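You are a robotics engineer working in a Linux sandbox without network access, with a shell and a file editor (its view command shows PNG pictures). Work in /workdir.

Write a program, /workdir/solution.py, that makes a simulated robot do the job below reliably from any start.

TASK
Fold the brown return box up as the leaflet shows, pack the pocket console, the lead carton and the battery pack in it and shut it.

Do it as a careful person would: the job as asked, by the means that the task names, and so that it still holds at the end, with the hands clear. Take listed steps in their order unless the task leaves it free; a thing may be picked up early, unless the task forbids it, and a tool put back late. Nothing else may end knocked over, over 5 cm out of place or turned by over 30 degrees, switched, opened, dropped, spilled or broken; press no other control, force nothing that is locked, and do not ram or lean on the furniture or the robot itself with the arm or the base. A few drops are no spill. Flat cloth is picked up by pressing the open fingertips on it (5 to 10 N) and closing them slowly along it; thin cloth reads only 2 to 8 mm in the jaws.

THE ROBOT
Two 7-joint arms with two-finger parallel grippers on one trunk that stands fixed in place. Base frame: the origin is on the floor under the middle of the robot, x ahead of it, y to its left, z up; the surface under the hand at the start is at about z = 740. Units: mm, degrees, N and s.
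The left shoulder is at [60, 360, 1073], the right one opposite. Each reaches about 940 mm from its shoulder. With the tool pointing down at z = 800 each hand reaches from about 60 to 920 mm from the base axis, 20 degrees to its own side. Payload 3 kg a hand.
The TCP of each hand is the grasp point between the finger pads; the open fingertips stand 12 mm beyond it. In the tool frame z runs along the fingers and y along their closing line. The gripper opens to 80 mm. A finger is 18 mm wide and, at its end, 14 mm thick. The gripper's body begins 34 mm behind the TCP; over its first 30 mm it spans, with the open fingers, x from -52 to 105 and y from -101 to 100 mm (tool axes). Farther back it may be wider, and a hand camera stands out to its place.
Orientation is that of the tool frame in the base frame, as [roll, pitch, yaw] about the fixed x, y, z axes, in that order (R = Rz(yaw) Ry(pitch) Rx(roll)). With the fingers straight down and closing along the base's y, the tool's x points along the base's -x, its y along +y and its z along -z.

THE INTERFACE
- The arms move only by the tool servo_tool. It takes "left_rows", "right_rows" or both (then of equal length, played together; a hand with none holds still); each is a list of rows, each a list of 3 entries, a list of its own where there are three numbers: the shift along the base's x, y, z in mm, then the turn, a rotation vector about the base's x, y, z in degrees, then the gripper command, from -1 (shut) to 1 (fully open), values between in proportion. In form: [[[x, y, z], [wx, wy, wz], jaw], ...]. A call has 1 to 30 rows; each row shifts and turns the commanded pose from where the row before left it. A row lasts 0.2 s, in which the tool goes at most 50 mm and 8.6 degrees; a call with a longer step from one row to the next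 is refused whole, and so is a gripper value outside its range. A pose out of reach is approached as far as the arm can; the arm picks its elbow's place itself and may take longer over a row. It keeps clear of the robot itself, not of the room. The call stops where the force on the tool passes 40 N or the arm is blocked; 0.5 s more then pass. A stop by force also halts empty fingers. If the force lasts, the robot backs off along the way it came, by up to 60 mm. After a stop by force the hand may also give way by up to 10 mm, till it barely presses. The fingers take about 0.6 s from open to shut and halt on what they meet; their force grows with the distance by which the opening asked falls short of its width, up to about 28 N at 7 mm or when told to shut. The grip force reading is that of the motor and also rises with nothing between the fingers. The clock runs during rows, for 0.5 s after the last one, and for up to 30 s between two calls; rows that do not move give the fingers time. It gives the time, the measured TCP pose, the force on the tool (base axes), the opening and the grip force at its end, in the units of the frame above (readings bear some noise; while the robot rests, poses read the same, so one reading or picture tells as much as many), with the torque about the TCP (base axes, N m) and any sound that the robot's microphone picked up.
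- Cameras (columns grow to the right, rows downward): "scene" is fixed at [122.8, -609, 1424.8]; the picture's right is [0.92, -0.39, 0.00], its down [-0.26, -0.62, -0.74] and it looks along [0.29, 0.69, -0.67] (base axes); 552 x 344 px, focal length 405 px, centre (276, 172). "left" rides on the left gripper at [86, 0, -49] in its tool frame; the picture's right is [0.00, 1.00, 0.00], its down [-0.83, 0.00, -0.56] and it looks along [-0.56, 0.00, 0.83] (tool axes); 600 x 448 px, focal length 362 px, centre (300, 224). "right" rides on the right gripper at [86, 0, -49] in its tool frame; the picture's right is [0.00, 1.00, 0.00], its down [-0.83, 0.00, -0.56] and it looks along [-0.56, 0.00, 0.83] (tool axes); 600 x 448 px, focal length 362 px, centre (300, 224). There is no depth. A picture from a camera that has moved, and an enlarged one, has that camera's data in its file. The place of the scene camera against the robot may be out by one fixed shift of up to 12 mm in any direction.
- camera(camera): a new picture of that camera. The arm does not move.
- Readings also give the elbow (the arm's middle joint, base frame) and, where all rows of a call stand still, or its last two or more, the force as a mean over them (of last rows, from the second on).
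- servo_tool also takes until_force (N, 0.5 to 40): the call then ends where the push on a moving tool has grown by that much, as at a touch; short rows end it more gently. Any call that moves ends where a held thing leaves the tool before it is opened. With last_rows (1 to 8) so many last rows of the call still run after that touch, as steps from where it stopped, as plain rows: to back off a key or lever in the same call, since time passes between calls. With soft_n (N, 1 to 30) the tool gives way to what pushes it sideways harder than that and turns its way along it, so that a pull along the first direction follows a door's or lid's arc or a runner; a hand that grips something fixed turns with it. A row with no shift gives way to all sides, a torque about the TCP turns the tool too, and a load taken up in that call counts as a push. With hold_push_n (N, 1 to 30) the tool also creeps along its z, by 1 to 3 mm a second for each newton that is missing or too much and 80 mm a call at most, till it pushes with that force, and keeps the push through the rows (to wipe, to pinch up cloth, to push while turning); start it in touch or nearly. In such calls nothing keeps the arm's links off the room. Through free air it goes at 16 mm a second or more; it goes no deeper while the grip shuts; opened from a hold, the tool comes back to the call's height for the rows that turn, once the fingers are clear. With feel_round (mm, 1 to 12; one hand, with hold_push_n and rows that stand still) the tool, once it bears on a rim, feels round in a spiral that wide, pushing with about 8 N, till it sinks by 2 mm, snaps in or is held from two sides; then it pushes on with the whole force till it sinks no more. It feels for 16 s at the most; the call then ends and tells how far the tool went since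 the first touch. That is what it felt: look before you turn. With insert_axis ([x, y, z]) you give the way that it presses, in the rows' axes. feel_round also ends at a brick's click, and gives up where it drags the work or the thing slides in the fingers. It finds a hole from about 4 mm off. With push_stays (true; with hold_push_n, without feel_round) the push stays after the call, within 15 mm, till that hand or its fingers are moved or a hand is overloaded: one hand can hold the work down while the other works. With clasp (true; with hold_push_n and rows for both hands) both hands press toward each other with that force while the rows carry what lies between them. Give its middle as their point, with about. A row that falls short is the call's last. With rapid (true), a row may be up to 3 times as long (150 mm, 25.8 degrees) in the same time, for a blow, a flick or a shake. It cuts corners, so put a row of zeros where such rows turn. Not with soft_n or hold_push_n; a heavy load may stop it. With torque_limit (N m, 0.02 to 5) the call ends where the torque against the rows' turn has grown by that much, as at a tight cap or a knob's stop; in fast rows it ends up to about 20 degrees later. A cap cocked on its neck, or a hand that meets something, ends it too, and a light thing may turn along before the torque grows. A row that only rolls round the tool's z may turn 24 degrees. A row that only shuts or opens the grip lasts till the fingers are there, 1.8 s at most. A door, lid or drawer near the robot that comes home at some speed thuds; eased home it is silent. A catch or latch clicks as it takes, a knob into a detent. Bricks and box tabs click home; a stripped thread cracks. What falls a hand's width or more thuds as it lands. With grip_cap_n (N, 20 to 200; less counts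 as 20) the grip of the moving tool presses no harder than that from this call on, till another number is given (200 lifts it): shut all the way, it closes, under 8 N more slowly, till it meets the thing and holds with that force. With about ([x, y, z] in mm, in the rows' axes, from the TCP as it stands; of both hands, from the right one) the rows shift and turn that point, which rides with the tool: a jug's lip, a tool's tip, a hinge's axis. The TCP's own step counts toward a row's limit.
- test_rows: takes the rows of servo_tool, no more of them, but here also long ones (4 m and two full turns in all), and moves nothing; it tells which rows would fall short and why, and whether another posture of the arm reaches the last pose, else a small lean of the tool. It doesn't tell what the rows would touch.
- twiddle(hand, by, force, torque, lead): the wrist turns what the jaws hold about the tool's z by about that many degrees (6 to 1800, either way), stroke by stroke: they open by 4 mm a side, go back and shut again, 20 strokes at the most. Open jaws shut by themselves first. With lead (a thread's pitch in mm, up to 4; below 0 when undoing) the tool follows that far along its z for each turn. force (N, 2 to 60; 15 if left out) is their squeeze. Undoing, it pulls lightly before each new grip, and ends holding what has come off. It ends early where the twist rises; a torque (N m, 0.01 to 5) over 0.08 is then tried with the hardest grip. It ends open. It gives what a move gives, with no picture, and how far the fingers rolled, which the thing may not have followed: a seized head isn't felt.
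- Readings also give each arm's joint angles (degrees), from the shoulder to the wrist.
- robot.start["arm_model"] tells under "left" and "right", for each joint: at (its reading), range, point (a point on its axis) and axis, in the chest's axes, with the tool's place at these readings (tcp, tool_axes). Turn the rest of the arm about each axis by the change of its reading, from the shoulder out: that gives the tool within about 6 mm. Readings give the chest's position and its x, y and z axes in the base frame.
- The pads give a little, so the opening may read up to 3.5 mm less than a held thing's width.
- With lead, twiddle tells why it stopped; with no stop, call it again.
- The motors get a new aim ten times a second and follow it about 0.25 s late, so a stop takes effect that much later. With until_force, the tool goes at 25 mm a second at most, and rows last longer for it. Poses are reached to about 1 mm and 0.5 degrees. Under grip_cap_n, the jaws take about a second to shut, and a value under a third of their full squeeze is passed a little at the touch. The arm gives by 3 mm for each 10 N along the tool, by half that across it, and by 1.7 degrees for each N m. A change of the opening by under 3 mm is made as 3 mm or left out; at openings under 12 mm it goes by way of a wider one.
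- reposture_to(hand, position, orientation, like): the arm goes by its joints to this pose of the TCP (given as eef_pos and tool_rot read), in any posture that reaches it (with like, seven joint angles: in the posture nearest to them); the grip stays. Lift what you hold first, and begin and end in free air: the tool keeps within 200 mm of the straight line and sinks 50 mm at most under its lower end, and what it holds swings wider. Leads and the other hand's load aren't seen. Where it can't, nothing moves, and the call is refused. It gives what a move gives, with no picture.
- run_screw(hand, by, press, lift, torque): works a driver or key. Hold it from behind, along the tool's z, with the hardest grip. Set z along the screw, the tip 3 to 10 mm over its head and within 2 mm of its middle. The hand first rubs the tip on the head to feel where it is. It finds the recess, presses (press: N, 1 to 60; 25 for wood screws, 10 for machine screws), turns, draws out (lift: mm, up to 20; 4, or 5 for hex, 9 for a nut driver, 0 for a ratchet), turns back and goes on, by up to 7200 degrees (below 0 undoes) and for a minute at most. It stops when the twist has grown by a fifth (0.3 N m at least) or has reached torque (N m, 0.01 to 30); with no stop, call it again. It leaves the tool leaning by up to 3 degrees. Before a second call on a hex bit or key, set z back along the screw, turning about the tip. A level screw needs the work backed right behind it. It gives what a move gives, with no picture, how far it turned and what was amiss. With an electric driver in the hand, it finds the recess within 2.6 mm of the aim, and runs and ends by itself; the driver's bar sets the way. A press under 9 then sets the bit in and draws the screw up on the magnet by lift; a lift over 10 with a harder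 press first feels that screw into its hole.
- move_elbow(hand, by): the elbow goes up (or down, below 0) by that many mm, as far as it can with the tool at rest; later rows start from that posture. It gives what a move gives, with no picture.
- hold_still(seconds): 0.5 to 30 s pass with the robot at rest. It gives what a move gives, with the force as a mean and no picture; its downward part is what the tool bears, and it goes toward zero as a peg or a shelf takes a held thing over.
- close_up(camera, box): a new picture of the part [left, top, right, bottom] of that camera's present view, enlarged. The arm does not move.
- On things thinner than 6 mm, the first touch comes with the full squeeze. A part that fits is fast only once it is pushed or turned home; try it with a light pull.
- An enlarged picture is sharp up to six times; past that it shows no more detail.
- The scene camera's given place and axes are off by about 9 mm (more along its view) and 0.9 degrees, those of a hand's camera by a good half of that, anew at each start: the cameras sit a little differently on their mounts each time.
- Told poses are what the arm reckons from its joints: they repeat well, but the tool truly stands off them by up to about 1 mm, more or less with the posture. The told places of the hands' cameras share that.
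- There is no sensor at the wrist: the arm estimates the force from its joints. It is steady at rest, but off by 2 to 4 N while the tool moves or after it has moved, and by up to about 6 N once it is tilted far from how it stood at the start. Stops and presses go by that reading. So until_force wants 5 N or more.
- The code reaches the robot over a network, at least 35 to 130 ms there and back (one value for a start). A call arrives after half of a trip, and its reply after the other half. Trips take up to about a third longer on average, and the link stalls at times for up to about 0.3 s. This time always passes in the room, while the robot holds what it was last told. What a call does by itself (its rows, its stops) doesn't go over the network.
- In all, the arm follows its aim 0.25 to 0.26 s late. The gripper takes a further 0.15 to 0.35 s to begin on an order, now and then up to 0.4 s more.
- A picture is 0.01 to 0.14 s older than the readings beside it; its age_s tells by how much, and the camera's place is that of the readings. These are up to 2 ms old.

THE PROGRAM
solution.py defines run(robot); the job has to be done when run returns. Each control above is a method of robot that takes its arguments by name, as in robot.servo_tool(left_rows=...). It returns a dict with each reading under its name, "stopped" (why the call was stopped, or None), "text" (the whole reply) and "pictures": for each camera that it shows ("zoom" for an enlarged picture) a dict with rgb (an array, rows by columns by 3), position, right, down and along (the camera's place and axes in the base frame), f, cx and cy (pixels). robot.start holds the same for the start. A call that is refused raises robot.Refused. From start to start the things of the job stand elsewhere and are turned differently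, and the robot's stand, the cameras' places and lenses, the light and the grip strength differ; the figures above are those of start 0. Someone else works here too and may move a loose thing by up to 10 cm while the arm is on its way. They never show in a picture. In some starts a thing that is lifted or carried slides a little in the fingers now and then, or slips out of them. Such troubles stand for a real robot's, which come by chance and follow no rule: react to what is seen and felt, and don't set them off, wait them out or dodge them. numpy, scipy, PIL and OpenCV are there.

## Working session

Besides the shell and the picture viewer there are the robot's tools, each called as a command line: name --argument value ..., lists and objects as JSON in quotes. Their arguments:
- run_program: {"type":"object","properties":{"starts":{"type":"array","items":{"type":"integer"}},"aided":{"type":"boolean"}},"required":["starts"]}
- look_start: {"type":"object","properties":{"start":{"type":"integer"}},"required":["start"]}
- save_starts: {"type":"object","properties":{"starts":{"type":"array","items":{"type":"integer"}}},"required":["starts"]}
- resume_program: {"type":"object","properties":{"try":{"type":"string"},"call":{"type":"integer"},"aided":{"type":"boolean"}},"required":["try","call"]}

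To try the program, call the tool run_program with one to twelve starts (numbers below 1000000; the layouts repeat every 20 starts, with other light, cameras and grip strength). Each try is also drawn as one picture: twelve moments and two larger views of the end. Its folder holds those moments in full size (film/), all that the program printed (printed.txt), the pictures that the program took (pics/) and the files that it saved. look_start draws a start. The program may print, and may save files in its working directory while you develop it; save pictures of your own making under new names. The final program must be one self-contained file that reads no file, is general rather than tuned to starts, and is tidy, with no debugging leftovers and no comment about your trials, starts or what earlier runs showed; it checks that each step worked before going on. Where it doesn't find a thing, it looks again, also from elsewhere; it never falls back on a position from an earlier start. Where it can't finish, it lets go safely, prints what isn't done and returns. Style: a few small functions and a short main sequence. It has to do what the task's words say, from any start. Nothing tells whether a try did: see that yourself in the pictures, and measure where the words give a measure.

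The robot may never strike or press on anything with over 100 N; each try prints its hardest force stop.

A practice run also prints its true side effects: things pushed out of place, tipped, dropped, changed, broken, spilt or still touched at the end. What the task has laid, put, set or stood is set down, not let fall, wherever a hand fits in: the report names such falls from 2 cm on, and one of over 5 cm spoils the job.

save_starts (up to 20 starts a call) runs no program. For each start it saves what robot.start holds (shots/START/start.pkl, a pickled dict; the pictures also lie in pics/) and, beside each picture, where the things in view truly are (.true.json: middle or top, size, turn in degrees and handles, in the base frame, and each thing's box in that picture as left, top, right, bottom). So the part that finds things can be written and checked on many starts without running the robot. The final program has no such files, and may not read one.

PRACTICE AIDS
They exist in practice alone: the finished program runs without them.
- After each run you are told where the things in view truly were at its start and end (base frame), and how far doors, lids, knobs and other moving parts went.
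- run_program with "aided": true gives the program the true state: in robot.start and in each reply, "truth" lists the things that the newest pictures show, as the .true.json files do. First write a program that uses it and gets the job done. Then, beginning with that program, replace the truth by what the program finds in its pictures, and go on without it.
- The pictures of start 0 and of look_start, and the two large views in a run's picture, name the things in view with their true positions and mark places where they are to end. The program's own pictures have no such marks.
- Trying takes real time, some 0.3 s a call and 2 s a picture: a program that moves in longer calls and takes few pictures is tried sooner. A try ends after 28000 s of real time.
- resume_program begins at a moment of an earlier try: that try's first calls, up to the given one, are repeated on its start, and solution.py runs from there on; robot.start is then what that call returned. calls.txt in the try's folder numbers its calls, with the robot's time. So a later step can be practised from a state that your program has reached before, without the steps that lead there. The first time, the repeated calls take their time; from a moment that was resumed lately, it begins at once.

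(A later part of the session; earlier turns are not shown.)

```bash
cd /workdir; cat src/a_geometry.py src/b_arms.py
```

```text
"""Folds the brown return box, packs the console, the carton and the battery in it and shuts it.

Lengths are in mm, angles in degrees. The box frame has its origin on the table under the middle of
the base: u runs along the front wall, away from the robot, v towards the lid and z up.
"""
from collections import namedtuple
from contextlib import contextmanager, suppress

import cv2
import numpy as np
from scipy import ndimage, optimize
from scipy.spatial.transform import Rotation

TABLE = 740.0
WRIST = 207.0  # from the TCP back to the wrist
HANDS = ("left", "right")
SIDE = {"left": 1, "right": -1}
OTHER = {"left": "right", "right": "left"}
Pose = namedtuple("Pose", "p R gap")


class Trouble(Exception):
    """A step did not work."""


# ---------------------------------------------------------------- geometry

def unit(angle):
    return np.array([np.cos(np.radians(angle)), np.sin(np.radians(angle))])


def turn(vector):
    return cv2.Rodrigues(np.radians(np.asarray(vector, float)))[0]


def turn_between(start, end):
    return Rotation.from_matrix(end @ start.T).as_rotvec(degrees=True)


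def wrap(angle, period=360):
    return (angle + period / 2) % period - period / 2


def tool(heading=180, lean=0, roll=0):
    """Fingers down, camera towards heading; the hand leans away from the camera and rolls sideways."""
    return turn([0, 0, heading]) @ turn([roll, 0, 0]) @ turn([0, -lean, 0]) @ np.diag([1.0, -1, -1])


def put(point, R, gap, part=(0, 0, 12)):
    """The pose that brings a part of the hand (in tool axes; the fingertips' middle) to a point."""
    return Pose(np.asarray(point, float) - R @ np.asarray(part, float), R, gap)


def shifted(pose, by=(0, 0, 0), gap=None):
    return Pose(pose.p + by, pose.R, pose.gap if gap is None else gap)


def raised(pose, height):
    return shifted(pose, (0, 0, max(height - pose.p[2], 0)))


def to_base(place, points):
    """Points of a frame on the table at place (x, y, yaw), in the base frame."""
    return np.asarray(points, float) @ turn([0, 0, place[2]]).T + [place[0], place[1], TABLE]


def to_frame(place, points):
    return (np.asarray(points, float) - [place[0], place[1], TABLE]) @ turn([0, 0, place[2]])


def block(xs, ys, zs):
    return np.array([[(x, y, z) for x, y in ((xs[0], ys[0]), (xs[1], ys[0]), (xs[1], ys[1]), (xs[0], ys[1]))]
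                     for z in zs], float)


# ---------------------------------------------------------------- the box

def strip(half, v0, v1, end=None):
    return [(-half, v0), (half, v0), (end or half, v1), (-(end or half), v1)]


def make_panels():
    """Name -> (parent, a point of the crease, its axis, outline on the flat blank)."""
    panels = {
        "base": (None, (0, 0), (1, 0), strip(96.5, -76.5, 76.5)),
        "front": ("base", (0, -76.5), (-1, 0), strip(98, -76.5, -127.5)),
        "top": ("front", (0, -127.5), (-1, 0), strip(94, -127.5, -134.5)),
        "inner": ("top", (0, -134.5), (-1, 0), strip(94, -134.5, -183, 91.5)),
        "back": ("base", (0, 76.5), (1, 0), strip(96.5, 76.5, 127.5)),
        "lid": ("back", (0, 127.5), (1, 0), strip(93, 127.5, 270.5)),
        "flap": ("lid", (0, 270.5), (1, 0), strip(87.5, 270.5, 314.5, 75.5)),
    }
    for name, s in (("near", -1), ("far", 1)):
        def mirrored(points, t=1):
            return [(s * u, t * v) for u, v in points]
        panels[name + " tab"] = ("inner", (0, -183), (-1, 0), mirrored([(36, -183), (71, -183), (71, -186), (36, -186)]))
        panels[name + " side"] = ("base", (s * 96.5, 0), (0, -s), mirrored([(96.5, -73), (148, -73), (148, 73), (96.5, 73)]))
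        panels[name + " wing"] = ("lid", (s * 91.5, 0), (0, -s), mirrored(
            [(91.5, 133), (103, 137), (116, 148), (135.5, 181), (135.5, 249), (91.5, 265.5)]))
        for end, t in (("front", -1), ("back", 1)):
            panels[f"{name} {end} ear"] = (name + " side", (0, t * 73), (t, 0), mirrored(
                [(99, 73), (146, 73), (146, 113), (136, 132.7), (99, 132.7)], t))
    return panels


PANELS = make_panels()
PLACE = ("x", "y", "yaw")


def place_of(state):
    return np.array([state[key] for key in PLACE])


def box_solids(state):
    """Both faces of every panel in the base frame, for a state of place and crease angles."""
    frames, solids = {None: (np.eye(3), np.zeros(3))}, []
    for name, (parent, point, axis, outline) in PANELS.items():
        R, shift = frames[parent]
        own, pivot = turn(np.array([*axis, 0]) * state.get(name, 0)), np.array([*point, 1.5])
        frames[name] = R, shift = R @ own, R @ (pivot - own @ pivot) + shift
        faces = np.array([[(u, v, z) for u, v in outline] for z in (0, 3)])
        solids.append(to_base(place_of(state), faces @ R.T + shift))
    return solids


# ---------------------------------------------------------------- the arms

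class Arms:
    """Moves the hands through poses that are given in a frame on the table (self.place)."""

    def __init__(self, robot):
        self.robot, self.now, self.heard = robot, robot.start, ""
        self.place = np.zeros(3)
        self.aim = {hand: self.measured(hand) for hand in HANDS}
        self.shoulders = {hand: np.add(self.now["arm_model"][hand]["point"][0], self.now["chest position"]) for hand in HANDS}

    def measured(self, hand):
        R = Rotation.from_euler("xyz", self.now[hand + "_tool_rot"], degrees=True).as_matrix()
        return Pose(np.array(self.now[hand + "_eef_pos"], float), R, self.opening(hand))

    def opening(self, hand):
        return self.now[hand + "_opening"]

    def local(self, pose):
        return Pose(to_frame(self.place, pose.p), turn([0, 0, -self.place[2]]) @ pose.R, pose.gap)

    def world(self, pose):
        return Pose(to_base(self.place, pose.p), turn([0, 0, self.place[2]]) @ pose.R, pose.gap)

    def at(self, hand):
        return self.local(self.measured(hand))

    def aimed(self, hand):
        return self.local(self.aim[hand])

    def force(self, hand):
        return np.array(self.now[hand + "_force"]) @ turn([0, 0, self.place[2]])

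    def note(self, reply):
        self.now = reply
        self.heard += str(reply.get("heard") or "")

    def resync(self, hand):
        self.aim[hand] = self.measured(hand)._replace(gap=self.aim[hand].gap)

    def steps(self, hand, path, mm, deg):
        """The path, cut into base frame poses that lie a row apart."""
        last, poses = self.aim[hand], []
        for goal in map(self.world, path):
            shift, spin = goal.p - last.p, turn_between(last.R, goal.R)
            count = int(max(np.linalg.norm(shift) / mm, np.linalg.norm(spin) / deg)) + 1
            poses += [Pose(last.p + shift * k, turn(spin * k) @ last.R, goal.gap) for k in np.arange(1, count + 1) / count]
            last = goal
        return poses

    def rows(self, hand, poses):
        rows = []
        for pose in poses:
            last, self.aim[hand] = self.aim[hand], pose
            rows.append([(pose.p - last.p).tolist(), turn_between(last.R, pose.R).tolist(),
                         float(np.clip(pose.gap / 40 - 1, -1, 1))])
        return rows

    def move(self, mm=40, deg=8, left=(), right=(), carrying=False, **options):
        """Plays the hands' paths together. False if a touch that was asked for ended them.

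        Slow work in touch goes on after a jolt, such as a fingertip gets as it skims the table."""
        jolts = 2 if mm < 7 and "until_force" not in options else 0
        paths = {hand: self.steps(hand, path, mm, deg) for hand, path in zip(HANDS, (left, right)) if len(path)}
        while any(paths.values()):
            count = min(30, max(map(len, paths.values())))
            parts = {hand: (poses + (poses[-1:] or [self.aim[hand]]) * count)[:count] for hand, poses in paths.items()}
            self.note(self.robot.servo_tool(**{hand + "_rows": self.rows(hand, parts[hand]) for hand in parts}, **options))
            stop = self.now["stopped"]
            if stop and (not carrying if "held thing" in stop else jolts > 0):
                paths, jolts = self.remainder(paths, parts), jolts - 1
                continue
            short = [hand for hand in parts if f"{hand} hand out of reach" in self.now["text"]]
            for hand in HANDS if stop else short:
                self.resync(hand)
            if stop and "until_force" in options:
                return False
            if stop or short:
                raise Trouble(f"a move was stopped: {stop}" if stop else f"the {short[0]} hand fell short")
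            paths = {hand: poses[count:] for hand, poses in paths.items()}
        return True

    def remainder(self, paths, parts):
        """What is left of the paths after a jolt, or card that sprang out of the jaws, has ended a call."""
        done = np.argmin(sum(np.linalg.norm([pose.p - self.measured(hand).p for pose in parts[hand]], axis=1)
                             for hand in parts))
        rest = {hand: paths.get(hand, [])[done:] or [self.aim[hand]] for hand in HANDS}
        for hand in HANDS:
            self.resync(hand)
        return {hand: self.steps(hand, [self.local(poses[0])], 2, 4) + poses[1:] for hand, poses in rest.items()}

    def go(self, hand, *path, **options):
        return self.move(**{hand: path}, **options)

    def travel(self, height=115, carrying=False, **goals):
        """Up to a height, across and down to the goals. A hand turns on its own side of the other,
        and comes nearer only when the other has left."""
        paths = {}
        for hand in set(HANDS) - set(goals):
            self.give_way(hand, goals[OTHER[hand]])
        for hand, goal in goals.items():
            start, end = raised(self.aimed(hand), height), raised(goal, height)
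            spin, side = np.linalg.norm(turn_between(start.R, end.R)), SIDE[hand]
            paths[hand] = [start, end, goal]
            if spin > 40:
                fence = side * self.aimed(OTHER[hand]).p[1] + 270
                if len(goals) == 2:
                    fence = (fence + side * start.p[1]) / 2
                spot = (start.p + end.p) / 2
                spot[1] = side * max(side * spot[1], fence)
                spot[0] += max(450 - to_base(self.place, spot)[0], 0)
                turns = [start.R] * int(side * start.p[1] < fence) + [tool()] * int(spin > 140) + [end.R]
                paths[hand][1:1] = [Pose(spot, R, end.gap) for R in turns]
        if len(goals) == 2:
            inward = {hand: SIDE[hand] * (path[-3].p[1] - path[-1].p[1]) > 0 for hand, path in paths.items()}
            self.move(**{hand: path[:-1 - inward[hand]] for hand, path in paths.items()})
            paths = {hand: path[-2:] for hand, path in paths.items()}
        self.move(carrying=carrying, **{hand: path + path[-1:] for hand, path in paths.items()})
        for hand in goals:
            self.lift_elbow(hand)
        self.trim(carrying, **goals)

    def trim(self, carrying=False, **goals):
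        """Touches shift the robot's commanded pose a little; in free air this takes the error out."""
        for hand in goals:
            self.resync(hand)
        off = {hand: [goal] for hand, goal in goals.items() if np.linalg.norm(goal.p - self.at(hand).p) > 1}
        self.move(carrying=carrying, **off)

    def give_way(self, hand, goal):
        """Moves an idle hand aside from the other's goal."""
        idle, side = self.aimed(hand), SIDE[hand]
        lack = min(side * goal.p[1] + 290, 430) - side * idle.p[1]
        if idle.p[2] > 150 and lack > 0:
            self.go(hand, shifted(idle, (0, side * lack, 0)))

    def lift_elbow(self, hand):
        """Raises an elbow that has swung out sideways, towards a wall or the other arm."""
        pose, shoulder = self.measured(hand), self.shoulders[hand]
        reach, elbow = (pose.p - WRIST * pose.R[:, 2] - shoulder)[:2], (self.now[hand + "_elbow"] - shoulder)[:2]
        if abs(reach[0] * elbow[1] - reach[1] * elbow[0]) > 70 * np.linalg.norm(reach):
            with suppress(self.robot.Refused):
                self.note(self.robot.move_elbow(hand=hand, by=150))

    def untwist(self, hand):
        """Brings an arm whose shoulder joints have wound up back to a plain posture; the hand is in free air."""
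        first, _, third = self.now[hand + "_joint angles"][:3]
        if abs(third) > 25:
            pose = self.aim[hand]
            with suppress(self.robot.Refused):
                self.note(self.robot.reposture_to(
                    hand=hand, position=pose.p.tolist(), like=[float(np.clip(first + third, -30, 70)), 10, 0, 130, 0, 50, 20],
                    orientation=Rotation.from_matrix(pose.R).as_euler("xyz", degrees=True).tolist()))
                self.resync(hand)

    def press(self, hand, pose, force, mm=3):
        """Aims ever deeper under a pose that just touches, till the hand bears down with this force."""
        idle = self.force(hand)[2]
        for depth in (6, 8, 11, 14, 17):
            self.go(hand, shifted(pose, (0, 0, -depth)), mm=mm)
            if self.force(hand)[2] - idle > force:
                return

    def grip(self, hand, gap, **options):
        self.go(hand, shifted(self.aimed(hand), gap=gap), mm=5, **options)
        return self.opening(hand)

    def wait(self, seconds):
        self.note(self.robot.hold_still(seconds=seconds))
```

```bash
cd /workdir; cat src/c_seeing.py src/d_job.py
```

```text
# ---------------------------------------------------------------- seeing

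# log(R / G) and log(B / G), less those of the green mat
TINTS = {"mat": (0, 0), "grey": (.24, .12), "card": (.44, -.16), "board": (.01, .3), "purple": (.38, .8),
         "orange": (.83, -.62), "teal": (-.45, .14), "yellow": (.42, -.8), "red": (1, -.05)}
CELL = 3.0
GRID = np.stack(np.meshgrid(np.arange(60, 1020, CELL), np.arange(-720, 960, CELL)), -1)


def sample(image, pixels):
    x, y = np.moveaxis(pixels.astype("f4"), -1, 0)
    return cv2.remap(image.astype("f4"), np.atleast_2d(x), np.atleast_2d(y), cv2.INTER_LINEAR)


def painted(shape, outlines):
    mask = np.zeros(shape, "u1")
    for outline in outlines:
        hull = cv2.convexHull(np.clip(outline, -5e3, 5e3).reshape(-1, 2).astype("f4"))
        cv2.fillConvexPoly(mask, np.round(hull * 8).astype("i4"), 1, shift=3)
    return mask


class Shot:
    """A picture of a hand's camera. Its mount (turn and shift against the told place) is shared."""

    def __init__(self, picture, mount):
        self.picture, self.mount = picture, mount
        self.axes = np.array([picture[key] for key in ("right", "down", "along")]).T
        rgb = cv2.GaussianBlur(picture["rgb"].astype("f4"), (0, 0), .8) + 4
        self.light, self.tint = rgb.max(-1), np.log(rgb[..., [0, 2]] / rgb[..., 1:2])

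    def greens(self):
        return self.tint[(self.tint.sum(-1) < -.22) & (self.light > 35)]

    def sort_tints(self, mat):
        self.tint -= mat
        self.kind = np.argmin([((self.tint - np.float32(tint)) ** 2).sum(-1) for tint in TINTS.values()], 0)
        shade = (self.shows("orange", "yellow") > 0) & (self.light < .75 * np.median(self.light))
        self.kind[shade] = list(TINTS).index("card")
        self.kind[self.light < 22] = -1

    def shows(self, *kinds):
        return np.isin(self.kind, [list(TINTS).index(kind) for kind in kinds]).astype("f4")

    def pixels(self, points):
        seen = ((points - self.picture["position"]) @ self.axes - self.mount[3:]) @ turn(self.mount[:3])
        centre = np.array([self.picture["cx"], self.picture["cy"]]) - .5
        return self.picture["f"] * seen[..., :2] / np.maximum(seen[..., 2:], 20) + centre

    def from_above(self, image, height=0):
        return sample(image, self.pixels(np.dstack([GRID, np.full(GRID.shape[:2], TABLE + height)])))

    def silhouette(self, solids):
        return painted(self.light.shape, map(self.pixels, solids))

    def rim(self, solids):
        """Points along the outline of the solids: their weights on the corners, pixels and normals."""
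        corners = self.pixels(np.concatenate([solid.reshape(-1, 3) for solid in solids]))
        weights, normals, first = [], [], 0
        for solid in solids:
            own = corners[first:first + solid.size // 3].astype("f4")
            hull = first + cv2.convexHull(own, returnPoints=False)[:, 0]
            first += len(own)
            for a, b in zip(hull, np.roll(hull, -1)):
                along = corners[b] - corners[a]
                length = np.linalg.norm(along)
                for t in np.arange(3, min(length, 1500) - 2, 5) / max(length, 1):
                    weights.append(np.bincount([a, b], [1 - t, t], len(corners)))
                    normals.append([along[1] / length, -along[0] / length])
        weights, normals = np.reshape(weights, (-1, len(corners))), np.reshape(normals, (-1, 2))
        pixels = self.pixels(weights @ np.concatenate([solid.reshape(-1, 3) for solid in solids]))
        keep = ((pixels > 6) & (pixels < np.array(self.light.shape[::-1]) - 7)).all(1)
        if keep.any():
            keep &= sample(self.silhouette(solids), pixels[:, None] + normals[:, None] * [[2.5], [5]]).max(1) < .3
        return weights[keep], pixels[keep], normals[keep]

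    def edges(self, solids, look, span):
        """The edges found within span pixels of that outline: weights, pixels and normals."""
        weights, pixels, normals = self.rim(solids)
        if not len(pixels):
            return weights, pixels, normals
        steps = np.arange(-span - 3, span + 3.1, .5)
        lines = pixels[:, None] + normals[:, None] * steps[:, None]
        level, inside, outside = (sample(image, lines) for image in look)
        drop = (level[:, 4:-8] - level[:, 8:-4]) * (inside[:, :-12] > .6) * (outside[:, 12:] > .6)
        best = np.argmax(drop * np.exp(-(steps[6:-6] / span) ** 2 / 2), 1)
        near = np.maximum(drop - drop[np.arange(len(best)), best, None] / 2, 0) * (abs(np.arange(drop.shape[1]) - best[:, None]) < 6)
        found = near.max(1) > .07
        offsets = near[found] @ steps[6:-6] / near[found].sum(1)
        return weights[found], pixels[found] + normals[found] * offsets[:, None], normals[found]


def view(target, heading=180, tilt=10, distance=370, gap=0):
    """The pose in which the hand's camera looks at a target, tilted from straight down."""
    R = tool(heading, 34 - tilt)
    return put(np.array(target) - distance * R @ [-.56, 0, .83], R, gap, (86, 0, -49))


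def table_map(shots, *kinds, height=0):
    return np.max([shot.from_above(shot.shows(*kinds), height) for shot in shots], 0)


def card_look(shot):
    """A level that drops at the edge of card, what counts as inside and what as outside."""
    card = shot.shows("card")
    return shot.tint[..., 0] - .6 * shot.tint[..., 1], card, shot.shows("mat", "board") * ~ndimage.binary_fill_holes(card)


def settle(shots, looks, solids_of, states, ranges):
    """Coarse fit: takes the likeliest state and tries each entry over its range for the best silhouette."""
    gains = [inside - outside for _, inside, outside in looks]

    def cover(trial):
        solids = solids_of(trial)
        return sum(float((shot.silhouette(solids) * gain).sum()) for shot, gain in zip(shots, gains))

    state = max(states, key=cover)
    for scale in (1, .25):
        for key, reach in ranges.items():
            values = state[key] + np.linspace(-1, 1, 9 if key in PLACE else 21) * reach * scale
            trials = [dict(state, **{key: value}) for value in (values if key in PLACE else np.unique(values.clip(0, 115)))]
            state = max(trials, key=lambda trial: cover(trial) - 30 * abs(trial[key] - state[key]) / reach)
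    return state


def fit(shots, looks, solids_of, state, ranges, mounts=()):
    """Fine fit of the state, and of the camera mounts if given, to the edges in the shots."""
    keys = list(ranges)
    start = np.concatenate([[state[key] for key in keys], *(0 * mount for mount in mounts)])
    slack = np.concatenate([list(ranges.values()), *([.3, .3, .3, 2, 2, 2] for _ in mounts)])
    values = np.concatenate([start[:len(keys)], *mounts])
    limit = slack * np.where(np.arange(len(slack)) < len(keys), 1, 20)

    def solids_at(values):
        for mount, part in zip(mounts, values[len(keys):].reshape(-1, 6)):
            mount[:] = part
        return solids_of(dict(state, **dict(zip(keys, values))))

    def misses(values):
        corners = np.concatenate([solid.reshape(-1, 3) for solid in solids_at(values)])
        return np.concatenate([((shot.pixels(weights @ corners) - pixels) * normals).sum(1)
                               for shot, (weights, pixels, normals) in zip(shots, edges)] + [(values - start) / slack])

    for span in (14, 7, 4, 3):
        edges = [shot.edges(solids_at(values), look, span) for shot, look in zip(shots, looks)]
        values = optimize.least_squares(misses, values, loss="cauchy", f_scale=span / 5, x_scale=slack, max_nfev=8,
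                                        bounds=(start - limit, start + limit)).x
    support = np.sum(abs(misses(values)[:-len(values)]) < 1.5)
    return dict(state, **dict(zip(keys, values))), support


def best_match(gain, solids_of, state, yaws):
    """The state, moved to the place where the solids' footprint gathers most of a map of gains."""
    results = []
    for yaw in yaws:
        outlines = [solid[..., :2] / CELL for solid in solids_of(dict(state, x=0, y=0, yaw=yaw))]
        radius = int(max(abs(outline).max() for outline in outlines)) + 2
        template = painted((2 * radius + 1,) * 2, [outline + radius for outline in outlines]).astype("f4")
        scores = cv2.filter2D(gain, -1, template, borderType=cv2.BORDER_CONSTANT)
        cell = np.unravel_index(scores.argmax(), scores.shape)
        results.append((scores[cell] / template.sum(), *GRID[cell], yaw))
    score, *place = max(results)
    return dict(state, **dict(zip(PLACE, place))), score


# ---------------------------------------------------------------- knowing where things are

class Job:
    """The robot and what it knows: its cameras' mounts, the box's state and the room on the table."""

    def __init__(self, robot):
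        self.robot, self.arms = robot, Arms(robot)
        self.mounts, self.mats = {hand: np.zeros(6) for hand in HANDS}, {}
        self.box, self.room = {}, {}

    def shoot(self, hand):
        shot = Shot(self.robot.camera(camera=hand)["pictures"][hand], self.mounts[hand])
        shot.sort_tints(self.mats.setdefault(hand, np.median(shot.greens(), 0)))
        return shot

    def shoot_from(self, **poses):
        self.arms.travel(height=240, **poses)
        for hand in poses:
            self.arms.untwist(hand)
        return [self.shoot(hand) for hand in poses]

    def search(self, shots, yaws):
        gain = table_map(shots, "card") - 2 * table_map(shots, "mat", "board")
        self.box, score = best_match(gain, box_solids, self.box, yaws)
        return score

    def measure(self, shots, creases=(), shapes=({},), mounts=()):
        """Fits the box's place and these creases to the shots. False if it doesn't explain them."""
        looks, place = [card_look(shot) for shot in shots], dict(x=14, y=14, yaw=5)
        states = [{**dict.fromkeys(creases, 0), **self.box, **shape} for shape in shapes]
        self.box = settle(shots, looks, box_solids, states, {**place, **dict.fromkeys(creases, 100)})
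        self.box, support = fit(shots, looks, box_solids, self.box, {**place, **dict.fromkeys(creases, 20)}, mounts)
        masks = [shot.silhouette(box_solids(self.box)) for shot in shots]
        bare = sum((mask * outside).sum() for mask, (_, _, outside) in zip(masks, looks)) / (np.sum(masks) + 1)
        return support > 60 and bare < .04

    def look(self, *creases, v=70, shapes=({},)):
        """Measures the box from above and from the front, and searches for it if it has moved. Gives the shots."""
        for aside in (0, 0, 90, -90):
            with recovering(self):
                shots = self.shoot_from(left=view((0, v + aside, 0)), right=view((0, v + aside - 70, 0), 264, 45))
                found = self.measure(shots, creases, shapes)
                if not found and self.search(shots[:1], self.box["yaw"] + np.arange(-40, 41, 4)) > .3:
                    found = self.measure(shots, creases, shapes)
                moved = np.linalg.norm(place_of(self.box)[:2] - self.arms.place[:2])
                self.arms.place = place_of(self.box)
                if found and moved < 60:
                    return shots
        raise Trouble("the box is not seen clearly")

    def survey(self):
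        """Finds the flat blank, calibrates the cameras on it and maps the table."""
        shots = []
        for lean, x, y in ((28, 450, 210), (0, 500, 210), (28, 600, 330)):
            shots += self.shoot_from(**{hand: Pose(np.array([x, SIDE[hand] * y, 330]), tool(180, lean), 0)
                                        for hand in HANDS})
            if len(shots) > 2 and self.search(shots, range(-180, 180, 4)) > .6:
                break
        else:
            raise Trouble("the flat box is not found")
        self.measure(shots)
        self.arms.place = np.array([*to_base(place_of(self.box), (0, 40, 0))[:2], 0])
        aside = Pose(np.array([-40, -400, 330]), tool(), 0)
        self.arms.travel(right=aside)
        for target, heading, tilt in (((0, -30, 0), 115, 25), ((0, 10, 0), 235, 20), ((0, 290, 0), 265, 42)):
            shots += self.shoot_from(left=view(target, heading, tilt))
        shots += self.shoot_from(left=view((0, 40, 0)), right=view((0, -40, 0), 250, 45))
        if not self.measure(shots, mounts=list(self.mounts.values())):
            raise Trouble("the flat box does not match the leaflet's")
        self.arms.place = place_of(self.box)
        self.map_room(shots)

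    def map_room(self, shots):
        """Signed distances to the table's near edge, to the order board and to tall things."""
        def largest(mask):
            labels, _ = ndimage.label(ndimage.binary_opening(mask, iterations=2))
            return labels == np.bincount(labels[labels > 0], minlength=2)[1:].argmax() + 1

        def distance(mask):
            return CELL * (ndimage.distance_transform_edt(~mask) - ndimage.distance_transform_edt(mask))

        mat = table_map(shots, "mat") > .5
        blank = painted(mat.shape, [(solid[..., :2] - GRID[0, 0]) / CELL for solid in box_solids(self.box)]) > 0
        free = largest(mat | ndimage.binary_dilation(blank, iterations=3))
        near_mat = ndimage.binary_fill_holes(ndimage.binary_dilation(free, iterations=8))
        blue = largest((table_map(shots, "board", height=8) > .5) & near_mat)
        board = painted(mat.shape, [np.argwhere(blue)[:, ::-1]] if blue.any() else []) > 0
        rows = (free & mat).sum(1) > 40
        edge = np.percentile(GRID[0, (free & mat)[rows].argmax(1), 0], 25) - CELL / 2
        self.room = {"edge": GRID[..., 0] - edge, "board": distance(board),
                     "tall": distance(~free & ~ndimage.binary_dilation(board, iterations=5) & (GRID[..., 0] > edge + 150))}

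    def room_at(self, kind, points):
        return sample(self.room[kind], (np.asarray(points)[..., :2] - GRID[0, 0]) / CELL)


# ---------------------------------------------------------------- making room to work

LEANING = {"left": tool(-90, 30), "right": tool(90, 30)}
OUTWARD = tool(-90, -10)

# What each stage needs, in the box frame: points on the table, a fingertip's place that is either
# clear on it or clear off it, points off the board, points clear of tall things, poses in reach, and
# the turn that suits the wrists.
FRONT_RIM = [(-150, 0), (-150, -130), (-92, -186), (-46, -186), (0, -186), (46, -186), (92, -186), (150, -130), (150, 0)]
TRAY_NEEDS = dict(
    edge=[(-100, -76), (-100, 76), (-55, -170), (-55, 210)], finger=(-160, -30), board=FRONT_RIM + [(-28, -228), (0, -228)],
    tall=[(210, -150), (210, -75), (210, 0), (210, 75), (210, 150), (140, 250), (80, 315), (60, 430)],
    left=[((-120, 115, 38), tool()), ((120, 0, 12), tool()), ((0, 200, 12), LEANING["left"])],
    right=[((105, -85, 38), tool()), ((-15, -60, 60), tool()), ((-15, -215, 12), tool())], yaw=-5)
LID_NEEDS = dict(
    edge=[(-100, -76), (-100, 76), (-75, 270), (-50, 335)], finger=(-148, 200),
    board=[(-105, -88), (-35, -88), (35, -88), (105, -88), (-105, 0), (105, 0)],
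    tall=[(160, -80), (160, 30), (200, 110), (200, 215), (200, 320), (40, 430), (40, 560)],
    left=[((-45, 326, 12), tool()), ((-20, 90, 200), tool()), ((130, 215, 12), tool())],
    right=[((36, 182, 17), LEANING["right"]), ((-72, 200, 30), OUTWARD), ((45, 28, 100), tool()),
           ((10, -125, 60), tool(90, 70))], yaw=3)


def margins(job, needs, places):
    """By how many mm each place (x, y, yaw) meets the tightest of the needs."""
    def turned(vectors):
        u, v = np.asarray(vectors, float).reshape(-1, 2).T
        cos, sin = unit(places[:, 2:])
        return np.dstack([u * cos - v * sin, u * sin + v * cos])

    def room(kind, points):
        return job.room_at(kind, places[:, None, :2] + turned(points))

    parts = [room(kind, needs[kind]).min(1) for kind in ("edge", "board", "tall")]
    parts.append(abs(room("edge", needs["finger"])[:, 0]) - 8)
    for hand in HANDS:
        for point, R in needs[hand]:
            wrist = point - WRIST * R[:, 2]
            arm = np.insert(places[:, :2] + turned(wrist[:2])[:, 0], 2, TABLE + wrist[2], 1) - job.arms.shoulders[hand]
            along = (arm * np.insert(turned(R[:2, 2])[:, 0], 2, R[2, 2], 1)).sum(1)
            stretch = np.hypot(np.sqrt((arm ** 2).sum(1) - along ** 2) - 88, along)
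            parts += [700 - stretch, stretch - 235]
    return np.min(parts, 0)


def make_room(job, needs, slide):
    """Slides the box to where a stage can be done, unless it lies well enough."""
    places = np.mgrid[380:660:6, -40:300:6, -15:13:3].reshape(3, -1).T.astype(float)

    def merit(places):
        way = np.linalg.norm(places[:, :2] - job.arms.place[:2], axis=1)
        return np.minimum(margins(job, needs, places), 16) - .6 * abs(places[:, 2] - needs["yaw"]) - .03 * way

    for _ in range(3):
        merits = merit(places)
        if merit(job.arms.place[None])[0] > merits.max() - 4:
            return
        with recovering(job):
            slide(job, np.linspace(job.arms.place, places[merits.argmax()], 9))
            job.arms.place = places[merits.argmax()]
            job.box.update(zip(PLACE, job.arms.place))
        job.look()


def slide_blank(job, way):
    """Moves the flat blank along a way of places, under the fingertips of both hands."""
    for bow in range(0, 81, 20):
        bent = way + np.outer(np.sin(np.linspace(0, np.pi, len(way))), (0, bow, 0))
        if job.room_at("board", [to_base(place, np.insert(FRONT_RIM, 2, 0, 1)) for place in bent[1:-1]]).min() > 6:
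            way = bent
            break
    spots, paths = {"left": (25, 190, -1), "right": (0, -70, -1)}, {}
    for hand, spot in spots.items():
        R = tool(180 - way[0][2], 0, 15 * SIDE[hand])
        paths[hand] = [put(to_frame(way[0], to_base(place, spot)), R, 0, (0, 14 * SIDE[hand], 12)) for place in way]
    job.arms.travel(**{hand: shifted(path[0], (0, 0, 12)) for hand, path in paths.items()})
    job.arms.move(mm=3, **{hand: path[:1] for hand, path in paths.items()})
    job.arms.move(mm=10, **paths)


def slide_tray(job, way):
    """Moves the tray along a way of places, by its front wall."""
    grip = Pose(np.array([0, -73, 42]), tool(), 40)
    job.arms.travel(right=grip)
    job.arms.grip("right", 0)
    job.arms.go("right", *(Pose(to_frame(way[0], to_base(place, grip.p)), tool(180 + place[2] - way[0][2]), 0)
                           for place in way), mm=12, deg=3)
    job.arms.grip("right", 40)


def pin(job, hand, u, v, R, gap=70, top=3, force=18):
    """Presses the card down with the fingertips."""
    lowest = (-9 * np.sign(R[2, 0].round(2)), 0, 12)
    job.arms.travel(height=top + 90, **{hand: put((u, v, top + 5), R, gap, lowest)})
    job.arms.press(hand, put((u, v, top), R, gap, lowest), force)
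```

```bash
cd /workdir; cat src/e_folding.py
```

```text
# ---------------------------------------------------------------- folding

class Finger:
    """Poses of a hand that pushes a panel up about its crease, which lies at `at` and faces `out`."""

    def __init__(self, hand, at, out, length, R, part, gap=0, lowest=-5):
        self.hand, self.length, self.R, self.part, self.gap, self.lowest = hand, length, R, part, gap, lowest
        self.at, self.out = np.array([*at, 0]), np.array([*unit(out), 0])

    def pose(self, reach, height):
        return put(self.at + self.out * reach + [0, 0, max(height, self.lowest)], self.R, self.gap, self.part)

    def arc(self, angles, inset):
        radius = self.length - inset
        return [self.pose(radius * cos + 1.5 * sin, 1.5 + radius * sin - 1.5 * cos) for cos, sin in map(unit, angles)]


def touch_down(arms, finger, height):
    """Brings the fingertip down to the table, gently, a little way off the panel's edge."""
    arms.go(finger.hand, finger.pose(finger.length + 8, height + 5), mm=15)
    arms.go(finger.hand, finger.pose(finger.length + 7, height), mm=1.2)


def catch_edge(arms, finger, sink):
    """Pushes a fingertip along the table against a flat panel's edge; gives how far it had to aim."""
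    hand, length = finger.hand, finger.length
    arms.travel(height=80, **{hand: finger.pose(length + 8, 15)})
    touch_down(arms, finger, .5 - sink)
    arms.go(hand, finger.pose(length + 4, .5 - sink), mm=2)
    idle = arms.force(hand) @ finger.out
    for inset in range(5, 14, 2):
        arms.go(hand, finger.pose(length - inset, -sink), mm=3)
        if arms.force(hand) @ finger.out - idle > 7:
            break
    return inset


def pry_up(arms, finger, sink):
    """Lifts a flat panel by friction on its edge, then again from below, so that it stays ajar."""
    inset = catch_edge(arms, finger, sink)
    arms.go(finger.hand, *finger.arc(range(5, 41, 5), inset), mm=2.5)
    arms.go(finger.hand, finger.pose(finger.length + 8, 27), mm=10)
    touch_down(arms, finger, 1.5)
    arms.go(finger.hand, *finger.arc(range(2, 73, 10), 10), mm=5)
    arms.go(finger.hand, finger.pose(finger.length + 8, 42), mm=12)


def overbend(arms, finger, peak, seconds):
    """Folds a panel that is ajar far past upright and holds it there, against its spring."""
    arms.travel(height=80, **{finger.hand: finger.pose(finger.length + 11, 15)})
    touch_down(arms, finger, 3)
    arms.go(finger.hand, *finger.arc(range(5, 136, 10), 9), mm=8)
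    arms.go(finger.hand, *finger.arc([peak], 9), mm=2)
    arms.wait(seconds)
    arms.go(finger.hand, *finger.arc(range(140, 69, -10), 9), finger.pose(30, 100), mm=12)


class Pair:
    """The two side walls or the two lid wings: the left hand works the far one, the right the near."""

    def __init__(self, kind, crease, length, spots, pins, far_tip, good):
        self.crease, self.length, self.spots, self.pins, self.good = crease, length, spots, pins, good
        self.names = {"left": "far " + kind, "right": "near " + kind}
        far, near = ((crease, spots["left"]), 0, length), ((-crease, spots["right"]), 180, length)
        self.prying = {"left": Finger("left", *far, turn([0, 2.5, 0]) @ LEANING["left"], (-9, -40, 12), 80),
                       "right": Finger("right", *near, OUTWARD, (9, -14, 12))}
        self.bending = {"left": Finger("left", *far, *far_tip), "right": self.prying["right"]}

    def pinch(self, job, hand):
        spot = (SIDE[hand] * self.crease, self.spots[hand] + 10 * SIDE[hand], self.length - 11)
        grip = Pose(np.array(spot), tool(-90, 20 * (hand == "left")), 56)
        job.arms.travel(height=88, **{hand: grip})
        if job.arms.grip(hand, 0) < 1:
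            raise Trouble(f"the {self.names[hand]} is not in the jaws")
        job.arms.go(hand, shifted(grip, (0, 0, -5), 0), mm=3)

    def release(self, job, hand):
        job.arms.go(hand, shifted(job.arms.aimed(hand), (0, 0, 5)), mm=3)
        job.arms.grip(hand, 40)

    def stand_up(self, job, seconds):
        """Pries both panels up and overbends them till they stay upright. The other hand holds the box."""
        (low, high), peaks = self.good, dict.fromkeys(HANDS, 160)
        for attempt in range(9):
            angles = {hand: job.box.get(name, 0) for hand, name in self.names.items()}
            if all(low <= angle <= high for angle in angles.values()):
                return
            flat = [hand for hand in ("right", "left") if angles[hand] < 11]
            short = [hand for hand in HANDS if angles[hand] < low]
            hand = (flat + short + [max(angles, key=angles.get)])[0]
            other, finger = OTHER[hand], (self.prying if flat else self.bending)[hand]
            with recovering(job):
                if hand == "left":
                    job.arms.travel(left=finger.pose(self.length + 8, 90))
                if angles[other] > 60:
                    self.pinch(job, other)
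                else:
                    pin(job, other, *self.pins[other])
                if flat:
                    pry_up(job.arms, finger, .5 + .3 * max(attempt - 1, 0))
                elif short:
                    peaks[hand] += np.clip(low + 2 - angles[hand], 3, 8) * (angles[hand] > 60)
                    overbend(job.arms, finger, peaks[hand], seconds)
                else:
                    self.pinch(job, hand)
                    self.release(job, hand)
                if angles[other] > 60:
                    self.release(job, other)
            job.look(*self.names.values(), v=self.spots["left"] / 2 + 60)
        raise Trouble("the panels do not stay upright")


def fold_sides(job):
    pins = {"left": (0, 20, LEANING["left"]), "right": (-55, -45, OUTWARD)}
    far_tip = tool(180, 20), (9, 0, 12), 20, 7.5
    Pair("side", 96.5, 51.5, {"left": 20, "right": -30}, pins, far_tip, good=(85, 92)).stand_up(job, 8)


def fold_ear(job, hand, name):
    """Takes an ear from above, twists it far inward and leaves it square to its side wall."""
    side, end = (1 if "far" in name else -1), (1 if "back" in name else -1)
    cos, sin = unit(job.box[name.split()[0] + " side"])
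    up, inward = np.array([side * cos, 0, sin]), np.array([-side * sin, 0, cos])

    def at(angle, gap=0):
        along = np.array([0, end * unit(angle)[0], 0]) + unit(angle)[1] * inward
        ahead = -along if name == "near back ear" else along
        R = np.column_stack([ahead, np.cross(-up, ahead), -up])
        return Pose(np.array([side * 96.5, end * 73, 1.5]) + 36.5 * up + 45 * along, R, gap)

    start = max(job.box.get(name, 0), 15)
    job.arms.travel(height=90, **{hand: at(start, 80)})
    if job.arms.grip(hand, 0) < 1:
        job.arms.grip(hand, 80)
        raise Trouble(f"the {name} is not in the jaws")
    job.arms.go(hand, *map(at, np.linspace(start, 145, 10)))
    job.arms.wait(4)
    job.arms.go(hand, *map(at, np.linspace(145, 86, 5)))
    job.arms.grip(hand, 24)
    job.box[name] = 84


def fold_ears(job):
    for hand, end, sides, spot in (("left", "back", ("far", "near"), (0, -155, tool(-90), 60)),
                                   ("right", "front", ("near", "far"), (0, 200, LEANING["left"]))):
        names = [f"{side} {end} ear" for side in sides]
        for attempt in range(4):
            open_ears = [name for name in names if job.box.get(name, 0) < 50]
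            if not open_ears:
                break
            with recovering(job):
                pin(job, OTHER[hand], *spot, force=12)
                for name in open_ears:
                    fold_ear(job, hand, name)
            job.look("near side", "far side", *names)
            job.box.update({name: min(job.box[name], 86) for name in names})
        else:
            raise Trouble(f"the {end} ears are not folded in")


STRIP = ("front", "top", "inner")
STRIP_FINGER = Finger("right", (-41, -76.5), -90, 109.5, tool(180, 4), (-9, 14, 12))


def behind_strip(angle, radius, roll=0, gap=0):
    """The back of the inner fingertip at an angle and radius about the front crease."""
    cos, sin = unit(angle)
    return put((-41, -76.5 - radius * cos, radius * sin), tool(180, 4, -roll), gap, (-9, gap / 2 + 14, 12))


def pry_strip(arms, sink):
    """Lifts the end of the strip that makes the front wall, so that it stays ajar."""
    radius = STRIP_FINGER.length - catch_edge(arms, STRIP_FINGER, sink)
    arms.go("right", *(behind_strip(angle, radius - less) for angle, less in (
        (5, 0), (10, 1), (15, 2), (20, 3), (30, 8), (36, 14), (40, 20))), mm=3.5)
    arms.wait(2)
    arms.go("right", STRIP_FINGER.pose(115, 50), mm=12)


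def roll_strip(arms, curled):
    """Rolls the strip up and over the ears, till it hangs between the jaws."""
    def pad(v, z, roll, gap):
        return put((-50, v, z), tool(180, 0, -roll), gap, (0, -gap / 2, 12))

    if curled:
        arms.travel(right=pad(-132, 26, 38, 80))
        arms.go("right", pad(-80, 34, 35, 60), mm=5)
    else:
        arms.travel(right=STRIP_FINGER.pose(117, 15))
        touch_down(arms, STRIP_FINGER, 3)
        arms.go("right", *(behind_strip(*stage) for stage in (
            (2, 100), (10, 97), (20, 94), (30, 90, 5, 12), (40, 88, 12, 24), (55, 86, 20, 36), (70, 84, 25, 42),
            (85, 83, 28, 50), (100, 83, 30, 56), (120, 83, 33, 56))), mm=6, deg=3)
    arms.go("right", pad(-79, 40, 33, 40), pad(-79, 45, 35, 26), mm=4)
    arms.go("right", pad(-79, 27, 35, 26), mm=3)
    arms.wait(4)
    arms.go("right", pad(-78, 30, 24, 36), pad(-78, 28, 8, 34), pad(-78, 20, 0, 34), mm=4, deg=3)
    arms.go("right", pad(-78, 20, 0, 22), mm=3)


def seat_tabs(arms):
    """Closes the doubled wall lightly, presses its tabs into their slots with the palm and rocks them home."""
    def astride(height, gap, roll=0):
        return Pose(np.array([-50, -73, height]), tool(180, 0, roll), gap)

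    for gap in (7, 6, 7.5, 5):
        arms.go("right", astride(26, 20), mm=3)
        arms.trim(right=astride(26, 20))
        if not 6 < arms.grip("right", gap) < 18:
            raise Trouble("the front wall is not doubled over")
        arms.press("right", astride(22, gap), 24, mm=1.5)
        arms.grip("right", 0)
        arms.go("right", *(astride(arms.aimed("right").p[2], 0, roll) for roll in (13, -2) * 3), mm=1.5, deg=2)
        arms.grip("right", 20)
        if arms.heard.count("click") >= 2:
            break
    arms.go("right", astride(26, 20), astride(30, 40), mm=4)


def fold_front_wall(job):
    shapes = [dict(zip(STRIP, angles)) for angles in ((0, 0, 0), (3, 20, 8), (52, 55, 60), (90, 88, 92))]
    job.arms.heard = ""
    for attempt in range(6):
        angles = [job.box.get(name, 0) for name in STRIP]
        with recovering(job):
            pin(job, "left", 0, 66, tool(-90, 45), gap=28)
            if sum(angles) < 12:
                pry_strip(job.arms, .5 + .3 * attempt)
            else:
                roll_strip(job.arms, curled=angles[0] > 30)
                job.arms.go("left", shifted(job.arms.aimed("left"), (0, 0, 14)), mm=5)
                seat_tabs(job.arms)
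        seated = job.arms.heard.count("click") >= 2
        job.look(*STRIP[:1 if seated else 3], shapes=shapes[3:] if seated else shapes)
        if seated and job.box["front"] > 82:
            return
    raise Trouble("the front wall's tabs have not clicked home")


def fold_flap(job):
    def finger(roll=0):
        return Finger("left", (-26, 270.5), 90, 44, tool(180, 4, roll), (-9, -14, 12))

    for attempt in range(5):
        with recovering(job):
            pin(job, "right", 36, 182, LEANING["right"])
            if job.box.get("flap", 0) < 11:
                pry_up(job.arms, finger(), .5 + .3 * attempt)
            job.arms.travel(height=0, left=finger().pose(54, 60))
            touch_down(job.arms, finger(), 3)
            job.arms.go("left", *(finger(np.clip((angle - 55) / 2, 0, 20)).arc([angle], 7)[0] for angle in range(5, 116, 10)), mm=6)
            job.arms.go("left", finger(20).pose(40, 50), finger(20).pose(60, 120), mm=15)
        job.look("flap", v=200)
        if job.box["flap"] > 35:
            return
    raise Trouble("the lid's flap does not stay up")


def fold_wings(job):
    pins = {"left": (50, 232, tool(-90, 20), 30), "right": (-40, 180, tool(90, 40), 60)}
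    far_tip = LEANING["left"], (-9, 14, 12)
    Pair("wing", 91.5, 44, {"left": 222, "right": 187}, pins, far_tip, good=(84, 97)).stand_up(job, 6)


def along_lid(back, lid, distance=143):
    """The place (v, z) in the lid's card at a distance from its crease, for these two crease angles."""
    return np.array([76.5, 1.5]) + 51 * unit(back) + distance * unit(back + lid)


def fold_back_wall(job):
    """Swings lid and back wall upright by the flap, and lets them sink back to leave the box open."""
    def pinch(back, lid, roll, gap=0):
        return Pose(np.array([-20, *along_lid(back, lid) + 30 * unit(90 - roll)]), tool(180, 0, roll), gap)

    arms = job.arms
    for attempt in range(3):
        with recovering(job):
            back, lid = job.box.get("back", 0), job.box.get("lid", 0)
            astride = pinch(back, lid, 90 - back - lid - job.box["flap"], 28)._replace(R=tool(180, 0, 20 - back))
            pin(job, "right", -55, -51, tool(62, 45), gap=80, top=54)
            arms.travel(height=astride.p[2] + 90, left=shifted(astride, (0, 12, 30)))
            arms.go("left", astride, pinch(back, lid, 22 - back)._replace(gap=28), mm=10)
            if arms.grip("left", 0) < 1:
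                raise Trouble("the flap is not in the jaws")
            swing = [pinch(angle, min(angle / 4, 8), max(22 - .55 * angle, -12)) for angle in np.linspace(back + 5, 85, 12)]
            arms.go("left", *swing[:-2], mm=10, deg=4)
            with suppress(Trouble):
                arms.go("left", *swing[-2:], mm=10, deg=4)
            arms.wait(5)
            arms.go("left", *(pinch(angle, 4, max(22 - .6 * angle, -12)) for angle in (70, 60, 50)), mm=15, deg=5)
            arms.grip("left", 40)
            arms.go("left", shifted(arms.aimed("left"), (0, 0, 60)))
            job.box.update(back=30, lid=18, flap=40)
        job.look("back", "lid", "flap", v=170)
        if job.box["back"] > 15 and job.box["back"] + job.box["lid"] > 30:
            return
    raise Trouble("the back wall is not creased")
```

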